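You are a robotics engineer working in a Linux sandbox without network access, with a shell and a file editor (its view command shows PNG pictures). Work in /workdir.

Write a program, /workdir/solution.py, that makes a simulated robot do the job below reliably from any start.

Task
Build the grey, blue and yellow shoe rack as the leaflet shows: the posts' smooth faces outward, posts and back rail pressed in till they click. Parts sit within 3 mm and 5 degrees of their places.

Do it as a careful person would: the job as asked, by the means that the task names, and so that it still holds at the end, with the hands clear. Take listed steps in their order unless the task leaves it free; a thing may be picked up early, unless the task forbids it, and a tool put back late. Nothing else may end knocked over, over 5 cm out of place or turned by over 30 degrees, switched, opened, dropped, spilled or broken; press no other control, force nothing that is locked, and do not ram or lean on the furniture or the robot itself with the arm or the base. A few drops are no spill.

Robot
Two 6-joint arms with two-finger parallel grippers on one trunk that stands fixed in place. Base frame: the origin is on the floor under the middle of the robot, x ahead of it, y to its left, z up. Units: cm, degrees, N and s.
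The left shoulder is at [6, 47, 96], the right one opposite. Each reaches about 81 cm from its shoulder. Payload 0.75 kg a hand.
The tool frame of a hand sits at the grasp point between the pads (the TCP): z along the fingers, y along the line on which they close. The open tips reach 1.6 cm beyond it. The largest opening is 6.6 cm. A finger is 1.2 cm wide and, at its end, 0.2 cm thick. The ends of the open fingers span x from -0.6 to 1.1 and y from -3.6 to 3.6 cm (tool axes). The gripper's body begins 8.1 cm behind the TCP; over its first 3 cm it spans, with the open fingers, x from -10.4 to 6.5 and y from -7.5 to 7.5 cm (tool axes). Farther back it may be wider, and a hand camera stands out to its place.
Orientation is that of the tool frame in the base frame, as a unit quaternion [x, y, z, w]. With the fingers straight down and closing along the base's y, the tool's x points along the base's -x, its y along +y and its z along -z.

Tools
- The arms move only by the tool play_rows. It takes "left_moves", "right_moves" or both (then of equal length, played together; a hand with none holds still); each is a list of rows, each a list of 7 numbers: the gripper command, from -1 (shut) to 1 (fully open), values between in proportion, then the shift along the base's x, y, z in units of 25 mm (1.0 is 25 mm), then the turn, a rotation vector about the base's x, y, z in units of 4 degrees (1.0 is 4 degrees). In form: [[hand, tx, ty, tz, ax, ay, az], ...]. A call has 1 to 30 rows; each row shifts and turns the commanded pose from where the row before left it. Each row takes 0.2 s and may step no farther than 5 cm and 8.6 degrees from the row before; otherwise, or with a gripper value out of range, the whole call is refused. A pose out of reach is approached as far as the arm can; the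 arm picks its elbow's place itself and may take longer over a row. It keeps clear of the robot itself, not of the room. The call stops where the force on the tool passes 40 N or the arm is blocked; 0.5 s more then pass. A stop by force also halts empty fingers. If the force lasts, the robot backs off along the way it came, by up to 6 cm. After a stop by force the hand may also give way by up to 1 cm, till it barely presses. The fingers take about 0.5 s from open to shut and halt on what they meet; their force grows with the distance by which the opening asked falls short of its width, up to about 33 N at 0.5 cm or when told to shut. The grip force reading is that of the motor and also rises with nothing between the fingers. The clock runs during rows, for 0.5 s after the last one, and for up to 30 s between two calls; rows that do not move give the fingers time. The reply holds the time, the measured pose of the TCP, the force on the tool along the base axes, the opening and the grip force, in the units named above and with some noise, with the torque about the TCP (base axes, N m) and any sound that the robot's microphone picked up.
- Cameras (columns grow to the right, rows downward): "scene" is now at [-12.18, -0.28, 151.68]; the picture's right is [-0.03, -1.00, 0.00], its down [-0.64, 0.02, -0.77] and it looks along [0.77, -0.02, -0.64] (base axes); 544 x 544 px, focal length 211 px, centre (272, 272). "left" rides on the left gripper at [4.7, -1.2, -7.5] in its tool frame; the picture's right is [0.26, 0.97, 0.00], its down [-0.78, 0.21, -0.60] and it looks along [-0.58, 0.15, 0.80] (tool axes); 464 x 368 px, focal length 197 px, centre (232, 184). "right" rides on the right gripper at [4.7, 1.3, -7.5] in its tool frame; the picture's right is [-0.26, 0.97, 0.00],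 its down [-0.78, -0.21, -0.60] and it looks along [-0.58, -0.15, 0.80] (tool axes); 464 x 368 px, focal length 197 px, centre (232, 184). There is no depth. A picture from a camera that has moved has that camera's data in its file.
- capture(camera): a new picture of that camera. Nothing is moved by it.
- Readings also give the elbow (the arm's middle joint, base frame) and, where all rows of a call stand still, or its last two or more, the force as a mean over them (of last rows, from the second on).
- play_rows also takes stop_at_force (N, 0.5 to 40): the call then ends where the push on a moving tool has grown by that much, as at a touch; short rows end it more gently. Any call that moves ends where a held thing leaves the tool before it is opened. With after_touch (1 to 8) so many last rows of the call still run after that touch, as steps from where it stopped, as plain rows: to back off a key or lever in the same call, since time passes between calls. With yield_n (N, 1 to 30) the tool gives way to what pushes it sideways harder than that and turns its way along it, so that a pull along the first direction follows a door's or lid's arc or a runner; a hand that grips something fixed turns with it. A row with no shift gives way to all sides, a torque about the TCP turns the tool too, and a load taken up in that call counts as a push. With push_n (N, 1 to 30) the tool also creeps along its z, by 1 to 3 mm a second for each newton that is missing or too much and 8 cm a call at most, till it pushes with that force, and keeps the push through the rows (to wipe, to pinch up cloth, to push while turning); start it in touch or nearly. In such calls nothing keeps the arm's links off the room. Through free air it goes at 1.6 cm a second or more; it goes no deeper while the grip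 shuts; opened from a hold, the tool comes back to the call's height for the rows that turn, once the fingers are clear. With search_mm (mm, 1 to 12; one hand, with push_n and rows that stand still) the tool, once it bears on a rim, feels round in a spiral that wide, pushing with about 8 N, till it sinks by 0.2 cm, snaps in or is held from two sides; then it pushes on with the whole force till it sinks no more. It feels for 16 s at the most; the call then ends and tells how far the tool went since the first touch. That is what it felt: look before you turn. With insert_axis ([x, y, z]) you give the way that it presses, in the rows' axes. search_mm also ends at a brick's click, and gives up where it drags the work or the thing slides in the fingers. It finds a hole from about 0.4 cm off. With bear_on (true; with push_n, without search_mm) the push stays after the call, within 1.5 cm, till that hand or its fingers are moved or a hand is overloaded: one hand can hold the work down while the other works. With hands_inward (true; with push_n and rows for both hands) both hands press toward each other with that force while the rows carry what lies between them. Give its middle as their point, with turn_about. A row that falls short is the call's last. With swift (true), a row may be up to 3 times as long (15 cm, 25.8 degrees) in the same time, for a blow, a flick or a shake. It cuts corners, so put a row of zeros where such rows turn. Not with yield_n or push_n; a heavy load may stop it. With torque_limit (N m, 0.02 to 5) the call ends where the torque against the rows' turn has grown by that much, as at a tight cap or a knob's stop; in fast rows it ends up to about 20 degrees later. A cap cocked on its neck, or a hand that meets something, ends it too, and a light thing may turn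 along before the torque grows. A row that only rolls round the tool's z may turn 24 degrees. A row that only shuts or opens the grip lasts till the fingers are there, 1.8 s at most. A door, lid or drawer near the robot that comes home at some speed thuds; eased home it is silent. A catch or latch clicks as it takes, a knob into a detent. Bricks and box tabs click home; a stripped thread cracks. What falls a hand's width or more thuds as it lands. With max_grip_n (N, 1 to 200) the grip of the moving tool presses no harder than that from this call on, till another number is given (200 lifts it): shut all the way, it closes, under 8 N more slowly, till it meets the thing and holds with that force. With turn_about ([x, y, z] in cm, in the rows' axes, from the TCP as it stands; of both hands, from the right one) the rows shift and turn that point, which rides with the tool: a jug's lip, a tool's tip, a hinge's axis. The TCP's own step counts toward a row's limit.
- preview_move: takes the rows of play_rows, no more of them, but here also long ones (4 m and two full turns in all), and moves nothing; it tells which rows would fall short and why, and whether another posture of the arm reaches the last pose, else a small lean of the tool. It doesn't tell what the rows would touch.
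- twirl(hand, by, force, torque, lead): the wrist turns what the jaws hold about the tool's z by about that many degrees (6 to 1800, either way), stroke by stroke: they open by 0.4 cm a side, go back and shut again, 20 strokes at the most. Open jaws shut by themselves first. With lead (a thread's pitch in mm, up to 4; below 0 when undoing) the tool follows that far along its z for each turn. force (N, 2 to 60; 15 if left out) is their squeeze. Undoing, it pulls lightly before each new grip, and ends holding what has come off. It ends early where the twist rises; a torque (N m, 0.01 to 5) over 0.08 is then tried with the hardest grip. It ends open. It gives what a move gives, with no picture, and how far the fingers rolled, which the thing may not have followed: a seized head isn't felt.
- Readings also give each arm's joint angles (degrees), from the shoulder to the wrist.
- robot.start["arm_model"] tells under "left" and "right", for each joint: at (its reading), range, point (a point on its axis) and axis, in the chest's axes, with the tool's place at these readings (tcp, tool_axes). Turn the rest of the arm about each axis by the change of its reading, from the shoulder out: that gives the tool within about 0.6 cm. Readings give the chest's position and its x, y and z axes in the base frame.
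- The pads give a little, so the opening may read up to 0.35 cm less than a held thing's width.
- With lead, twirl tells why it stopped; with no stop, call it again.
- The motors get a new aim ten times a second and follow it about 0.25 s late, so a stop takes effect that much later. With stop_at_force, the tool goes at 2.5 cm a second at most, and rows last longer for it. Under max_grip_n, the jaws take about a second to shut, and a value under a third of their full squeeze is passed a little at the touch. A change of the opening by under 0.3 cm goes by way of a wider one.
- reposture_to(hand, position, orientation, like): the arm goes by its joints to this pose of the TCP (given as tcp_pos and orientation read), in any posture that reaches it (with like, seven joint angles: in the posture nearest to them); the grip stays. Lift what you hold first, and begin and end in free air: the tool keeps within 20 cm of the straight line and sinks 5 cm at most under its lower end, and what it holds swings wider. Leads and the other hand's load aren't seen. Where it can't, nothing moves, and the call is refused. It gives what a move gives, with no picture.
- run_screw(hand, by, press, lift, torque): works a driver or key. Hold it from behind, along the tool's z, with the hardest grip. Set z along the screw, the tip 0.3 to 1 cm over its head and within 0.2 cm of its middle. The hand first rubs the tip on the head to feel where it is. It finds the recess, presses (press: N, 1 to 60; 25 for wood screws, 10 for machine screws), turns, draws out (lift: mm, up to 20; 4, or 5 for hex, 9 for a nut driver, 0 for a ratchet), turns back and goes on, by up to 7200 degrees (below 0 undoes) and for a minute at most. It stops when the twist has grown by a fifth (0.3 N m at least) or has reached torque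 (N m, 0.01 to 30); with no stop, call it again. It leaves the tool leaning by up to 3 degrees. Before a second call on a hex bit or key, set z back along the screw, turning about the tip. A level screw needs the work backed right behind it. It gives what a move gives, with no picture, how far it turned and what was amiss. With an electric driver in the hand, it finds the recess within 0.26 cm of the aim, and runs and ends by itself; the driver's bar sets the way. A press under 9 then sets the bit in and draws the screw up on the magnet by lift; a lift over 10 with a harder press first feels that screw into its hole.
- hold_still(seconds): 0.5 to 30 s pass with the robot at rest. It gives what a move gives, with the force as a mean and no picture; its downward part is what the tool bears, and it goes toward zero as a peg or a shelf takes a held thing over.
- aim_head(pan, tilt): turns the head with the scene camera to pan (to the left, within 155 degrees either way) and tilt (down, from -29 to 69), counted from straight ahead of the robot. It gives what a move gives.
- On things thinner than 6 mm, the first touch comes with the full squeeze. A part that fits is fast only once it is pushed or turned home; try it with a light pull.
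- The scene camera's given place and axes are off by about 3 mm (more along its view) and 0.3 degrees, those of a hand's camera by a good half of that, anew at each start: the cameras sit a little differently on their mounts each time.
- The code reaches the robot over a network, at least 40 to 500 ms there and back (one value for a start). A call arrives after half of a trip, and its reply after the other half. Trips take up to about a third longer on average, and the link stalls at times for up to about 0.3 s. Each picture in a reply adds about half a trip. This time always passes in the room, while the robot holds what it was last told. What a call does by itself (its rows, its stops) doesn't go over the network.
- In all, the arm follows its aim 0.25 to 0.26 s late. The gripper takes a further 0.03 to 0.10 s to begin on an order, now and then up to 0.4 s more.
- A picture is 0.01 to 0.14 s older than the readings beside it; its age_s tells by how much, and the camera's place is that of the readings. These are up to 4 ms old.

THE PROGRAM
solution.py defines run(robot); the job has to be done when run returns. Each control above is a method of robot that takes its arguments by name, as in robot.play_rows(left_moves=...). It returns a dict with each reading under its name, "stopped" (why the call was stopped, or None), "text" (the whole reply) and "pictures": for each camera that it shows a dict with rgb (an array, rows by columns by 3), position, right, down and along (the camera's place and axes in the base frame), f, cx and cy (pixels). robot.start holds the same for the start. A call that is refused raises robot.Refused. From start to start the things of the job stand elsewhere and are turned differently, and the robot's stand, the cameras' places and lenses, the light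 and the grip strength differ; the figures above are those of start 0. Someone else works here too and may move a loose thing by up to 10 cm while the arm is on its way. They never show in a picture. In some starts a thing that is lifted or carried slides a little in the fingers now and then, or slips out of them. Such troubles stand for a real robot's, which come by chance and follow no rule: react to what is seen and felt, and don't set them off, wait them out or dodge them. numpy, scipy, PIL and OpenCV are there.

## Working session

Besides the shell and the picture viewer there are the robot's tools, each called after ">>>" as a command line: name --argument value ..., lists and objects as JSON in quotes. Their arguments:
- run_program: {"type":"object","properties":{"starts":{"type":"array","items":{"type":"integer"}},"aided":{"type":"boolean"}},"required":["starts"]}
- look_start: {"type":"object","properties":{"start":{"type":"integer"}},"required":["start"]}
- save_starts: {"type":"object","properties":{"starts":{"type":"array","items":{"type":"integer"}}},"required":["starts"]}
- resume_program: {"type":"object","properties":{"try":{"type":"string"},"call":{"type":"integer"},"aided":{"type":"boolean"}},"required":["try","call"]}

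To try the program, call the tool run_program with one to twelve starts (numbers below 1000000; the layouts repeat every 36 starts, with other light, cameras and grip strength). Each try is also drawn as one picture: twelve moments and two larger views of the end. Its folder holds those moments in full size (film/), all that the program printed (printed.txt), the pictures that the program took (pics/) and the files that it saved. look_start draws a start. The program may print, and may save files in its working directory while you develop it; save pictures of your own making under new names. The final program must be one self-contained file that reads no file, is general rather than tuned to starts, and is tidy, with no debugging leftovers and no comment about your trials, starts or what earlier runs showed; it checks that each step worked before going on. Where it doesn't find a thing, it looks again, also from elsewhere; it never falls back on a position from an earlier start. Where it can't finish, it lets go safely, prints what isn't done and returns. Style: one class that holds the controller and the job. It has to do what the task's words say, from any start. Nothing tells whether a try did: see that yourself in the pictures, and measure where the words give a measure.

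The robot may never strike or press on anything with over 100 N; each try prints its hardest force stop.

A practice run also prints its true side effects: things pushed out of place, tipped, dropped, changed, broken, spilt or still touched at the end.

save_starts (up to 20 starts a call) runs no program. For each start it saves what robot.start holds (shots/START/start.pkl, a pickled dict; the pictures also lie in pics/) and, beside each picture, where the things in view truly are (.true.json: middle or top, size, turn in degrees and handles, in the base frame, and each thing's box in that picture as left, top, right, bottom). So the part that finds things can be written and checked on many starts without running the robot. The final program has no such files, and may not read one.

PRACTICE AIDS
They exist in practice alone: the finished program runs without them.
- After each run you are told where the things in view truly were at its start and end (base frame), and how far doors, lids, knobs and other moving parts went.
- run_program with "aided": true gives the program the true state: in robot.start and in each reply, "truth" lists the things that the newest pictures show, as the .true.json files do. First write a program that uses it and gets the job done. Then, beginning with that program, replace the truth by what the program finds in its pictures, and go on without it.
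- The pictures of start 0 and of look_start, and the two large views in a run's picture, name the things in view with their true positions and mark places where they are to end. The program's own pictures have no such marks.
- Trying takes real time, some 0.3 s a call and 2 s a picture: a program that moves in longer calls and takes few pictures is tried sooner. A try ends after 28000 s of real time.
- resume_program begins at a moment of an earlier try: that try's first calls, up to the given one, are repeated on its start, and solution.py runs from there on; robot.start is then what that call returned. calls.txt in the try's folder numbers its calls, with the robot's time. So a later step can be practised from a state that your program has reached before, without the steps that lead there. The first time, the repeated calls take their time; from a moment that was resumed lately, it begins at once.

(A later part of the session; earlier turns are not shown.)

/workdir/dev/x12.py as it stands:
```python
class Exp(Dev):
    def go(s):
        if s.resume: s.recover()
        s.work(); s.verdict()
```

```bash
cd /workdir && wc -l src/*.py dev/tail.py dev/x12.py && cat src/a_geom.py src/b_see.py
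```

```text
   210 src/a_geom.py
   340 src/b_see.py
   150 src/c_arm.py
   270 src/d_kit.py
   303 src/e_core.py
   148 src/f_plan.py
   122 src/g_hands.py
   145 src/h_fit.py
   121 src/i_survey.py
   128 src/j_find.py
   300 src/k_base.py
   163 dev/tail.py
     4 dev/x12.py
  2404 total
from contextlib import suppress
from functools import cache, lru_cache
from itertools import product
from types import SimpleNamespace

import cv2
import numpy as np
from scipy.linalg import block_diag
from scipy.ndimage import gaussian_filter
from scipy.sparse.csgraph import dijkstra
from scipy.spatial.transform import Rotation

EX, EY, EZ = np.eye(3)


class Trouble(Exception):
    """A step did not work out."""


class Rec(SimpleNamespace):
    """A plain record, told from others by identity."""
    __eq__, __ne__, __hash__ = object.__eq__, object.__ne__, object.__hash__


# ---------------------------------------------------------------- poses

def rot(vector):
    """Rotation matrix of a rotation vector in degrees."""
    return cv2.Rodrigues(np.radians(np.asarray(vector, float)))[0]


def rotvec(matrix):
    return Rotation.from_matrix(matrix[:3, :3]).as_rotvec(degrees=True)


def frame(position=(0, 0, 0), rotation=None):
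    """Pose matrices (any leading shape) of positions and rotations."""
    position, rotation = np.asarray(position, float), np.eye(3) if rotation is None else rotation
    T = np.zeros(np.broadcast_shapes(position.shape[:-1], rotation.shape[:-2]) + (4, 4))
    T[..., :3, :3], T[..., :3, 3], T[..., 3, 3] = rotation, position, 1
    return T


def upright(x, y, z, yaw=0.0):
    return frame((x, y, z), rot((0, 0, yaw)))


def inv(T):
    back = np.swapaxes(T[..., :3, :3], -1, -2)
    return frame(-(back @ T[..., :3, 3:])[..., 0], back)


def apply(T, points):
    """Points moved by a pose; a stack of poses gives a stack of point sets."""
    shift = T[:3, 3] if T.ndim == 2 else T[..., None, :3, 3]
    return np.asarray(points, float) @ np.swapaxes(T[..., :3, :3], -1, -2) + shift


def moved(T, shift=(0, 0, 0), turn=(0, 0, 0), about=None):
    """T shifted and turned along the base axes; the turn is about its origin or the given point."""
    pivot = T[:3, 3] if about is None else np.asarray(about, float)
    R = rot(turn)
    return frame(pivot + R @ (T[:3, 3] - pivot) + shift, R @ T[:3, :3])


def gap(A, B):
    """Shift (cm) and turn (degrees) that take pose A to pose B, in the base axes."""
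    return B[:3, 3] - A[:3, 3], rotvec(B[:3, :3] @ A[:3, :3].T)


def between(A, B, share):
    shift, turn = gap(A, B)
    return moved(A, share * shift, share * turn)


def norm(v):
    return np.linalg.norm(v, axis=-1)


def unit(v):
    v = np.asarray(v, float)
    return v / np.maximum(norm(v), 1e-12)[..., None]


def yaw_of(T):
    return np.degrees(np.arctan2(T[1, 0] - T[0, 1], T[0, 0] + T[1, 1]))


def tilt_of(T):
    return np.degrees(np.arccos(np.clip(T[2, 2], -1, 1)))


def wrap(angle):
    return (angle + 180) % 360 - 180


# ---------------------------------------------------------------- meshes

def loft(rings):
    """Closed surface through a stack of rings; ring points i and -1-i face each other."""
    rings = np.asarray(rings, float)
    n, m = rings.shape[:2]
    faces = []
    for k in range(n - 1):
        for i in range(m):
            a, b = k * m + i, k * m + (i + 1) % m
            faces += [(a, b, b + m), (a, b + m, a + m)]
    top = (n - 1) * m
    for i in range(m // 2 - 1):
        a, b, c, d = i, i + 1, m - 2 - i, m - 1 - i
        faces += [(a, c, b), (a, d, c), (top + a, top + b, top + c), (top + a, top + c, top + d)]
    V, F = rings.reshape(-1, 3), np.array(faces)
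    if np.einsum('ij,ij', V[F[:, 0]], np.cross(V[F[:, 1]], V[F[:, 2]])) < 0:
        F = F[:, ::-1]
    return V, F


def prism(outline, z0, z1):
    return loft([[(x, y, z) for x, y in outline] for z in (z0, z1)])


def block(x0, x1, y0, y1, z0, z1):
    return prism([(x0, y0), (x1, y0), (x1, y1), (x0, y1)], z0, z1)


def mesh(pieces, marks=()):
    """Triangles with their edges; marks are outlines of dark openings, counter-clockwise from outside."""
    starts = np.cumsum([0] + [len(v) for v, _ in pieces])
    V = np.vstack([v for v, _ in pieces])
    F = np.vstack([f + s for (_, f), s in zip(pieces, starts)])
    N = unit(np.cross(V[F[:, 1]] - V[F[:, 0]], V[F[:, 2]] - V[F[:, 0]]))
    owner = {(a, b): k for k, f in enumerate(F.tolist()) for a, b in zip(f, f[1:] + f[:1])}
    E = np.array([(a, b, k, owner[b, a]) for (a, b), k in owner.items() if a < b])
    left, right = N[E[:, 2]], N[E[:, 3]]
    bend = np.sum(left * right, 1)
    convex = np.sum(np.cross(left, right) * (V[E[:, 1]] - V[E[:, 0]]), 1) > 0
    keep = convex & (bend < 0.99999)
    ends, left, right, sharp = V[E[keep, :2]], left[keep], right[keep], bend[keep] < 0.6
    index = E[keep, :2]
    is_mark = np.zeros(len(ends), bool)
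    for outline in marks:
        P = np.asarray(outline, float)
        up = np.tile(unit(np.cross(P[1] - P[0], P[2] - P[1])), (len(P), 1))
        ids = len(V) + np.arange(len(P))
        V = np.vstack([V, P])
        index = np.vstack([index, np.column_stack([ids, np.roll(ids, -1)])])
        left, right = np.vstack([left, up]), np.vstack([right, up])
        sharp, is_mark = np.append(sharp, [True] * len(P)), np.append(is_mark, [True] * len(P))
    return Rec(V=V, F=F, N=N, index=index, left=left, right=right, sharp=sharp, mark=is_mark,
               middle=(V.min(0) + V.max(0)) / 2)


# ---------------------------------------------------------------- solids: sets of boxes, for clearance and shadows

def boxes(bounds, T=np.eye(4)):
    """Boxes from rows (x0, x1, y0, y1, z0, z1) given in the frame T."""
    bounds = np.array(bounds, float).reshape(-1, 3, 2)
    return Rec(T=T @ frame(bounds.mean(2)), half=np.abs(np.diff(bounds)[..., 0]) / 2)


def joined(solids):
    return Rec(T=np.concatenate([s.T for s in solids]), half=np.concatenate([s.half for s in solids]))


def carried(T, solid, grow=0.0):
    return Rec(T=T @ solid.T, half=solid.half + grow)


def beads(solid, least=0.3):
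    """Spheres (x, y, z, radius) that fill a solid."""
    found = []
    for T, half in zip(solid.T, solid.half):
        radius = max(half.min(), least)
        span = np.maximum(half - 0.9 * radius, 0)
        axes = [np.linspace(-s, s, int(np.ceil(s / radius - 0.3)) + 1) if s > 0.3 * radius else [0] for s in span]
        points = apply(T, np.stack(np.meshgrid(*axes), -1).reshape(-1, 3))
        found.append(np.column_stack([points, np.full(len(points), radius)]))
    return np.vstack(found)


def clearance(points, radii, solid, limit=4.0):
    """Least distance (up to the limit) between each set of spheres, points[k], and a solid."""
    flat = points.reshape(-1, 3).astype(np.float32)
    radii = np.broadcast_to(radii, points.shape[:-1]).reshape(-1).astype(np.float32)
    reach = np.einsum('kij,kj->ki', np.abs(solid.T[:, :3, :3]), solid.half) + limit + radii.max()
    low, high = solid.T[:, :3, 3] - reach, solid.T[:, :3, 3] + reach
    least, (x, y, z) = np.full(len(flat), limit, np.float32), np.ascontiguousarray(flat.T)
    for k in np.flatnonzero(np.all((low < (x.max(), y.max(), z.max())) & (high > (x.min(), y.min(), z.min())), 1)):
        (x0, y0, z0), (x1, y1, z1) = low[k].tolist(), high[k].tolist()
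        near = np.flatnonzero((z < z1) & (y > y0) & (y < y1) & (x > x0) & (x < x1) & (z > z0))
        out = np.abs(solid.T[k, :3, :3].T @ (flat[near] - solid.T[k, :3, 3]).T) - solid.half[k, :, None]
        distance = np.sqrt(np.sum(np.maximum(out, 0) ** 2, 0)) + np.minimum(out.max(0), 0)
        least[near] = np.minimum(least[near], distance - radii[near])
    return least.reshape(points.shape[:-1]).min(-1)


def shadowed(eye, points, solid, allowance=0.4):
    """Which points a solid hides from the eye; what lies just within its surface doesn't count."""
    rays = points - eye
    length = norm(rays)
    offset = solid.T[:, :3, 3] - eye
    along = offset @ (rays / length[:, None]).T
    k, i = np.nonzero(np.sum(offset ** 2, 1)[:, None] - along ** 2 < np.sum(solid.half ** 2, 1)[:, None])
    start = -np.einsum('ki,kij->kj', offset, solid.T[:, :3, :3])[k]
    step = np.einsum('ki,kij->kj', rays[i], solid.T[k, :3, :3]) + 1e-9
    a, b = (-solid.half[k] - start) / step, (solid.half[k] - start) / step
    enter, leave = np.minimum(a, b).max(1), np.maximum(a, b).min(1)
    hidden = np.zeros(len(points), bool)
    hidden[i[(enter < leave) & (leave > 0) & (enter < 1 - allowance / length[i])]] = True
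    return hidden


# ---------------------------------------------------------------- pictures

def ramp(value, low, high):
    return np.clip((value - low) / (high - low), 0, 1)


def camera_pose(picture):
    left, _, right = np.linalg.svd(np.column_stack([picture['right'], picture['down'], picture['along']]))
    return frame(picture['position'], left @ right)


def lens_of(picture):
    return Rec(f=picture['f'], centre=np.array([picture['cx'], picture['cy']]) - 0.5, size=np.array(picture['rgb'].shape[1::-1]))


def guess_grey(picture, bluish):
    """A first idea of the grey plastic's colour, from the cast on the robot's own dark parts."""
    rgb = picture['rgb'].astype(np.float32)
    cast = rgb[(rgb.max(2) > 20) & (rgb.max(2) < 80)].mean(0) + 3
    return (165 * cast / cast[1] * np.exp([-bluish, 0, bluish])).astype(np.float32)


def make_view(picture, grey):
    """A picture prepared for fitting; grey is the plastic's colour as this camera sees it."""
    rgb = picture['rgb']
    view = Rec(rgb=rgb, image=np.sqrt(rgb / np.float32(255)), T=camera_pose(picture), free=np.ones(rgb.shape[:2], np.float32),
               screens={}, **vars(lens_of(picture)))
    paint(view, grey)
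    return view


def paint(view, grey):
    """Work out for every pixel how well it matches each of the kit's colours."""
    red, green, blue = (np.log(cv2.GaussianBlur(view.rgb.astype(np.float32), (0, 0), 0.7) + 3) - np.log(grey + 3)).transpose(2, 0, 1)
    cool, fresh = blue - red, 2 * green - red - blue
    is_blue = ramp(cool, 0.25, 0.5)
    is_yellow = ramp(-cool, 0.4, 0.55) * ramp(fresh, 0.3, 0.48)
    # A dark face takes on the warmth of what is round it.
    in_shade = ramp(np.exp(blue) - np.exp(red), -0.22, -0.14) * ramp(-green, 0.5, 0.8)
    is_grey = np.maximum(ramp(cool - 0.15 * np.maximum(green, -0.4), -0.12, -0.03), in_shade)
    is_grey *= (1 - is_blue) * ramp(-fresh, -0.5, -0.3) * ramp(green, -2.0, -1.5)
    is_grey *= 1 - ramp(view.rgb.min(2).astype(np.float32), 238, 250)
    is_wood = ramp(-cool, 0.25, 0.36) * (1 - is_yellow) * ramp(green, -1.0, -0.7) * ramp(fresh, -0.1, 0.0)
    dark = ramp(cv2.dilate(green, np.ones((9, 9))) - green, 0.2, 0.6)
    colours = {'blue': is_blue, 'yellow': is_yellow, 'grey': is_grey, 'wood': is_wood, 'hole': dark}
    view.colours = {name: value.astype(np.float32) for name, value in colours.items()}
    blurred.cache_clear()


def clear_of_fingers(view, mount, width):
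    """Mask of a hand camera's picture that leaves out its own fingers."""
    rings = ((1.6, -0.45, 0.85, 0, 0.25), (-4.4, -2.3, 2.6, 0.2, 2.2), (-5.6, -2.5, 2.6, 0.4, 2.4), (-7.5, -2, 2, 0.4, 2.4))
    free = np.ones(view.size[::-1], np.uint8)
    for s in (1, -1):
        corners = [(x, s * (width / 2 + y), z) for z, x0, x1, y0, y1 in rings for x in (x0, x1) for y in (y0, y1)]
        cv2.fillConvexPoly(free, cv2.convexHull(np.round(pixels(view, apply(inv(mount), corners))).astype(np.int32)), 0)
    return cv2.erode(free, np.ones((9, 9))).astype(np.float32)


@lru_cache(maxsize=56)
def blurred(view, name, scale):
    """A colour map, or the stack of edge maps for eight directions, smoothed over so many pixels."""
    if name != 'edges':
        return cv2.GaussianBlur(view.colours[name] * view.free, (0, 0), scale)
    if scale:
        return cv2.GaussianBlur(blurred(view, name, 0), (0, 0), scale)
    smooth = cv2.GaussianBlur(view.image, (0, 0), 0.8)
    gx, gy = cv2.Sobel(smooth, -1, 1, 0) / 8, cv2.Sobel(smooth, -1, 0, 1) / 8
    xx, xy, yy = [np.einsum('ijk,ijk->ij', a, b) for a, b in ((gx, gx), (gx, gy), (gy, gy))]
    strength = np.sqrt(xx + yy)
    thin = strength / (0.012 + cv2.dilate(strength, np.ones((5, 5))))
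    weight = thin ** 2 * view.free / np.maximum(np.hypot(xx - yy, 2 * xy), 1e-9)
    angle = np.arange(8) * np.pi / 4
    turns = np.array([np.cos(angle), np.sin(angle)], np.float32)
    return (255 * np.maximum(np.dstack([(xx - yy) * weight, 2 * xy * weight]) @ turns, 0) ** 2).astype(np.uint8)


def pixels(view, points):
    """Picture coordinates of points given in the camera's frame."""
    return points[..., :2] / np.maximum(points[..., 2:], 0.3) * view.f + view.centre


def lookup(image, uv):
    shape = uv.shape[:-1]
    if not uv.size:
        return np.zeros(shape + image.shape[2:], np.float32)
    grid = np.clip(uv, -9, 9999).astype(np.float32).reshape(-1, shape[-1], 2)
    return cv2.remap(image, grid, None, cv2.INTER_LINEAR, borderMode=cv2.BORDER_REPLICATE).reshape(shape + image.shape[2:])


def inside(view, uv, margin=4):
    return np.all((uv > margin) & (uv < view.size - 1 - margin), -1)


def biggest_patch(view, colour, height, low, high):
    """Middle of the largest patch of a colour within bounds on a level plane."""
    x, y = np.meshgrid(np.arange(low[0], high[0], 0.5), np.arange(low[1], high[1], 0.5))
    uv = pixels(view, apply(inv(view.T), np.dstack([x, y, np.full_like(x, height)])))
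    mask = (lookup(view.colours[colour], uv) > 0.5) & inside(view, uv)
    mask = cv2.morphologyEx(cv2.morphologyEx(mask.astype(np.uint8), cv2.MORPH_CLOSE, np.ones((3, 3))), cv2.MORPH_OPEN, np.ones((13, 13)))
    count, _, stats, middles = cv2.connectedComponentsWithStats(mask)
    if count < 2:
        raise Trouble(f'no {colour} shelf is to be seen')
    return np.r_[low + 0.5 * middles[1 + stats[1:, 4].argmax()], height]


def select(samples, keep):
    return Rec(**{name: value[keep] for name, value in vars(samples).items()})


def depth_at(view, shape, T, uv):
    """Depth of a mesh (at pose T in the base frame) along the rays through the pixels; inf where they miss it."""
    depth = np.full(len(uv), np.inf)
    T = inv(view.T) @ T
    X, some = apply(T, shape.V), np.arange(len(uv))
    if X[:, 2].min() > 0.5:
        corners = pixels(view, X)
        some = np.flatnonzero(np.all((uv >= corners.min(0)) & (uv <= corners.max(0)), 1))
    if not len(some) or X[:, 2].max() < 0:
        return depth
    tri, normal = X[shape.F], shape.N @ T[:3, :3].T
    offset = np.sum(normal * tri[:, 0], 1)
    keep = (offset < 0) & (tri[:, :, 2].max(1) > 0)
    tri, normal, offset = tri[keep], normal[keep], offset[keep]
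    rays = np.column_stack([(uv[some] - view.centre) / view.f, np.ones(len(some))]).astype(np.float32)
    sides = np.cross(np.roll(tri, -1, 1), tri).astype(np.float32)
    i, k = np.nonzero((rays @ sides[:, 0].T >= 0) & (rays @ sides[:, 1].T >= 0) & (rays @ sides[:, 2].T >= 0))
    np.minimum.at(depth, some[i], offset[k] / np.minimum(np.sum(rays[i] * normal[k], 1), -1e-9))
    return depth


def in_sight(view, points, skip=()):
    """Which points lie in the picture with no known thing, other than those to skip, in front of them."""
    X = apply(inv(view.T), points)
    uv = pixels(view, X)
    seen = inside(view, uv) & (X[:, 2] > 2) & (lookup(view.free, uv) > 0.9)
    screens = [solid for name, solid in view.screens.items() if name not in skip]
    if screens and seen.any():
        seen[seen] = ~shadowed(view.T[:3, 3], points[seen], joined(screens))
    return seen


RIM, CREASE, HOLE = range(3)


def outline(view, body, T, spacing):
    """Points along those edges of a body at pose T that the view shows."""
    shape, C = body.shape, inv(view.T) @ T
    eye = inv(C)[:3, 3]
    A, B = shape.V[shape.index[:, 0]], shape.V[shape.index[:, 1]]
    front_l, front_r = np.sum((eye - A) * shape.left, 1) > 0, np.sum((eye - A) * shape.right, 1) > 0
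    rim = front_l != front_r
    a, b = apply(C, A), apply(C, B)
    edges = np.flatnonzero((rim | (shape.sharp & front_l)) & (np.maximum(a[:, 2], b[:, 2]) > 2))
    a, b = a[edges], b[edges]
    length = norm(np.cross(b - a, unit(a + b))) * view.f / np.maximum((a[:, 2] + b[:, 2]) / 2, 5)
    length *= np.where(shape.mark[edges], max(1.0, spacing / 1.5), 1)
    count = np.diff(np.floor(np.r_[0, np.cumsum(length)] / spacing + 0.5)).astype(int)
    edge = np.repeat(edges, count)
    t = (np.arange(count.sum()) - np.repeat(np.cumsum(count) - count, count) + 0.5) / np.repeat(count, count)
    samples = Rec(point=A[edge] + t[:, None] * (B - A)[edge], edge=edge, t=t,
                  along=unit(B - A)[edge] * np.where(front_l[edge], 1, -1)[:, None],
                  kind=np.where(shape.mark[edge], HOLE, np.where(rim[edge], RIM, CREASE)))
    X, uv, normal, _ = placed(view, T, samples, np.zeros(3))
    seen = in_sight(view, apply(T, samples.point), [body.name])
    some = np.flatnonzero(seen)
    beside = uv + 0.3 * normal * (samples.kind == RIM)[:, None]
    seen[some] = depth_at(view, shape, T, beside[some]) > X[some, 2] * 0.99 - 0.1
    return select(samples, seen)


def placed(view, T, samples, pivot):
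    """Camera coordinates, pixels and outward normals of outline points, and how the points move along
    those normals as the body shifts (cm) and turns (degrees) about the pivot."""
    C = inv(view.T) @ T
    X = apply(C, samples.point)
    uv = pixels(view, X)
    tangent = unit(pixels(view, X + 0.01 * samples.along @ C[:3, :3].T) - uv)
    normal = np.column_stack([-tangent[:, 1], tangent[:, 0]])
    depth = np.maximum(X[:, 2:], 0.5)
    pull = np.column_stack([normal, -np.sum(normal * X[:, :2], 1) / depth[:, 0]]) * view.f / depth @ view.T[:3, :3].T
    return X, uv, normal, np.hstack([pull, np.radians(np.cross(apply(T, samples.point) - pivot, pull))])


def measure(view, colour, kind, uv, normal, reach):
    """Offset along the normal to the best edge within reach of each point, and the trust put in it."""
    offsets = np.arange(-reach - 2, reach + 2.01, 0.5)
    line, aside = uv[:, None] + offsets[:, None] * normal[:, None], normal[:, None, ::-1] * (1, -1)
    middle, flank_a, flank_b = (lookup(view.image, line + k * aside) for k in (0, 1, -1))
    profile = (middle + flank_a + flank_b) / 3
    step = profile[:, 2:] - profile[:, :-2]
    strength = norm(step)
    peak = (strength[:, 3:-3] >= strength[:, 4:-2]) & (strength[:, 3:-3] >= strength[:, 2:-4])
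    match = lookup(view.colours[colour], line)
    fitting = np.where((kind == RIM)[:, None], 0.35 + 0.65 * match[:, :-8] * (1 - 0.5 * match[:, 8:]), 0.7)
    fitting = np.where((kind == HOLE)[:, None], step[:, 3:-3].sum(-1) > 0, fitting)
    skew = norm(flank_a - flank_b)[:, 4:-4] / 2
    value = ramp(strength[:, 3:-3] - skew, 0.008, 0.05) * peak * fitting
    k = (value * np.exp(-(offsets[4:-4] / reach) ** 2)).argmax(1)
    i = np.arange(len(k))
    a, b, c = strength[i, k + 2], strength[i, k + 3], strength[i, k + 4]
    return offsets[k + 4] + np.clip(0.25 * (a - c) / np.minimum(a - 2 * b + c, -1e-6), -0.3, 0.3), value[i, k]


def stirred(T, twists, pivot):
    """Poses that come of T by twists (shift in cm, turn in degrees about the pivot, base axes)."""
    R = Rotation.from_rotvec(twists[..., 3:], degrees=True).as_matrix()
    return frame(pivot + twists[..., :3] + R @ (T[:3, 3] - pivot), R @ T[:3, :3])


def twist_to(T, goal, pivot):
    R = goal[:3, :3] @ T[:3, :3].T
    return np.r_[goal[:3, 3] - pivot - R @ (T[:3, 3] - pivot), rotvec(R)]


def search(sights, cov, rng, count=2000):
    """Move the sights (a body at pose T in a view, each) together, within their joint spread cov,
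    to where outlines and colours match best. Tells whether there was room to search."""
    outlines = [outline(s.view, s.body, s.T, 3) for s in sights]
    outlines = [select(samples, samples.kind != CREASE) for samples in outlines]
    shares = np.sqrt([len(samples.kind) for samples in outlines])
    if shares.max() < 3:
        return False
    sets, effect = [], np.zeros_like(cov)
    for k, (s, samples) in enumerate(zip(sights, outlines)):
        samples = select(samples, rng.permutation(len(samples.kind))[:int(180 * shares[k] / shares.sum())])
        if len(samples.kind):
            _, _, normal, slope = placed(s.view, s.T, samples, s.pivot)
            effect[6 * k:6 * k + 6, 6 * k:6 * k + 6] = slope.T @ slope
            sets.append((k, s, samples, normal))
    total, root = sum(len(samples.kind) for _, _, samples, _ in sets), np.linalg.cholesky(cov)
    power, ways = np.linalg.eigh(root.T @ effect @ root / total)
    if power.sum() < 1.5:
        return False
    power, ways = power[power > 0.1], (root @ ways[:, power > 0.1]).T.reshape(-1, len(sights), 6)
    cloud = rng.normal(size=(count if power.sum() > 25 else count // 3, len(power)))
    cloud *= rng.uniform(0.5, 1.5, (len(cloud), 1))
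    cloud[0] = 0
    for scale in [s for s in (6, 4, 3, 2, 1.4, 1, 1) if s <= max(np.sqrt(power.sum()) / 2.2, 1)]:
        score = -0.004 * total * np.sum(cloud ** 2, 1)
        for k, s, samples, normal in sets:
            score += likeness(s.view, s.body.colour, stirred(s.T, cloud @ ways[:, k], s.pivot), samples, normal, scale)
        best = cloud[np.argsort(-score)[:20]]
        steps = rng.normal(size=(600, len(power))) * rng.uniform(0.3, 1.6, (600, 1)) / np.sqrt(3 + 5 * power / scale ** 2)
        cloud = np.vstack([best, np.repeat(best, 30, 0) + steps])
    for k, s in enumerate(sights):
        s.T = stirred(s.T, best[0] @ ways[:, k], s.pivot)
    return True


def likeness(view, colour, poses, samples, normal, scale):
    """For each pose, how well the outline's points meet edges and the body's colour, at a blur of scale pixels."""
    C = (inv(view.T) @ poses).astype(np.float32)
    x, y, z = (C[:, k, :3] @ samples.point.T.astype(np.float32) + C[:, k, 3:] for k in range(3))
    z = view.f / np.maximum(z, 1)
    (cx, cy), (width, height) = view.centre.tolist(), view.size.tolist()
    u, v = np.clip(x * z + cx, 0, width - 1), np.clip(y * z + cy, 0, height - 1)
    rim, (du, dv) = samples.kind == RIM, (normal.T * (scale + 0.6)).astype(np.float32)
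    paint_map = blurred(view, colour, 0.7 * scale)
    score = cv2.remap(paint_map, u - du, v - dv, cv2.INTER_LINEAR) - 0.8 * cv2.remap(paint_map, u + du, v + dv, cv2.INTER_LINEAR)
    score = score @ rim.astype(np.float32)
    if not rim.all():
        score += 1.5 * cv2.remap(blurred(view, 'hole', scale), u[:, ~rim], v[:, ~rim], cv2.INTER_LINEAR).sum(1)
    turn = np.round(np.arctan2(dv, du) * 8 / np.pi).astype(np.int32) % 8
    cell = ((v + 0.5).astype(np.int32) * width + (u + 0.5).astype(np.int32)) * 8 + turn
    return score + 1.5 / 255 * (1 + 0.8 * scale) ** 0.7 * blurred(view, 'edges', 0.8 * scale).take(cell).sum(1)


def refine(sights, cov, reaches=(3, 2.5, 2, 1.5)):
    """Least-squares fit of the sights' outlines to the edges, with the joint spread cov about their expected
    poses. Notes in each what its picture tells (info, pull) and the share of its outline that found an edge."""
    outlines = [outline(s.view, s.body, s.T, 2.5) for s in sights]
    prior = np.linalg.inv(cov)
    for reach in reaches:
        for s, samples in zip(sights, outlines):
            _, uv, normal, s.slope = placed(s.view, s.T, samples, s.pivot)
            s.offset, s.trust = measure(s.view, s.body.colour, samples.kind, uv, normal, reach)
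            # Neighbouring points err alike, so a long outline counts for less than its number of points.
            s.weight = s.trust * np.where(samples.kind == CREASE, 0.3, 1) / (0.7 + 0.004 * s.trust.sum())
        start = np.concatenate([twist_to(s.expected, s.T, s.pivot) for s in sights])
        change = np.zeros((len(sights), 6))
        for _ in range(4):
            for s, step in zip(sights, change):
                weighted = s.slope.T * s.weight / (1 + ((s.offset - s.slope @ step) / (0.4 * reach)) ** 2) ** 2
                s.info, s.pull = weighted @ s.slope, weighted @ s.offset
            change = np.linalg.solve(block_diag(*[s.info for s in sights]) + prior,
                                     np.concatenate([s.pull for s in sights]) - prior @ start).reshape(-1, 6)
        for s, step in zip(sights, change):
            s.T, s.pull, s.offset = stirred(s.T, step, s.pivot), s.pull - s.info @ step, s.offset - s.slope @ step
    for s, samples in zip(sights, outlines):
        hit = (np.abs(s.offset) < 1) * ramp(s.trust, 0, 0.3)
        main, holes = samples.kind != CREASE, samples.kind == HOLE
        _, uv, normal, _ = placed(s.view, s.T, samples, s.pivot)
        s.painted = lookup(s.view.colours[s.body.colour], uv - 1.5 * normal)[main].sum()
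        s.count, s.support, s.holes = main.sum(), hit[main].sum() / max(main.sum(), 1), np.array([hit[holes].sum(), holes.sum()])


def silhouette(view, shape, T):
    """Mask of the pixels that a mesh covers."""
    mask, X = np.zeros(view.size[::-1], np.uint8), apply(inv(view.T) @ T, shape.V)
    corners = np.round(np.clip(pixels(view, X), -3000, 3000) * 4).astype(np.int32)
    front = np.sum((shape.N @ (view.T[:3, :3].T @ T[:3, :3]).T) * X[shape.F[:, 0]], 1) < 0
    for face in shape.F[front & (X[shape.F, 2].min(1) > 0.3)]:
        cv2.fillConvexPoly(mask, corners[face], 1, shift=2)
    return mask


def best_line(volume, length, slopes, rng):
    """Middle (in cells), direction and mean value of the line that lies best in a volume, at one of the slopes."""
    ways = np.array([rot((0, 0, yaw)) @ rot((0, -slope, 0)) @ EX for slope in slopes for yaw in range(0, 360, 10 + slope // 3)])
    middles = rng.permutation(np.argwhere(volume >= min(0.5 * volume.max(), volume.max())))[:1500]
    steps = np.round(ways[:, None] * np.linspace(-0.5, 0.5, 13)[:, None] * length).astype(int)
    cells = np.clip(middles[:, None, None] + steps, 0, np.array(volume.shape) - 1)
    score = volume[cells[..., 0], cells[..., 1], cells[..., 2]].mean(-1)
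    i, k = np.unravel_index(score.argmax(), score.shape)
    middle, way, cells = middles[i], ways[k], np.argwhere(volume > 0.4 * score[i, k])
    for _ in range(2):
        along = (cells - middle) @ way
        near = cells[(np.abs(along) < length / 2 + 1) & (norm(cells - middle - np.outer(along, way)) < 2.8)]
        if len(near) > 20:
            weights = volume[tuple(near.T)] ** 2
            middle = weights @ near / weights.sum()
            way = np.linalg.eigh(np.cov(near.T, aweights=weights) + 8 * np.outer(ways[k], ways[k]))[1][:, 2]
    return middle, way, score[i, k]


def ribs_agree(view, thing, T):
    """Evidence, and its weight, that a post shows ribs where its inner face would be and none on its smooth one."""
    eye = apply(inv(T), view.T[:3, 3])
    facing = unit(eye - (0, 0, 6.5))[0]
    weight = ramp(abs(facing), 0.4, 0.7) * ramp(-norm(eye), -50, -30)
    points = apply(T, [(-0.05 if facing > 0 else -WALL, y, z) for y in (-0.5, 0, 0.5) for z in np.arange(2.0, 11.5, 0.4)])
    points = points[in_sight(view, points, [thing.name])]
    if len(points) < 30 or not weight:
        return np.zeros(2)
    uv = [pixels(view, apply(inv(view.T), points + step * T[:3, 2])) for step in (-0.35, 0, 0.35)]
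    before, at, after = (np.log(lookup(view.image, spot).mean(1) + 0.05) for spot in uv)
    return np.array([np.abs(before + after - 2 * at).mean() * np.sign(-facing), 1]) * weight
```

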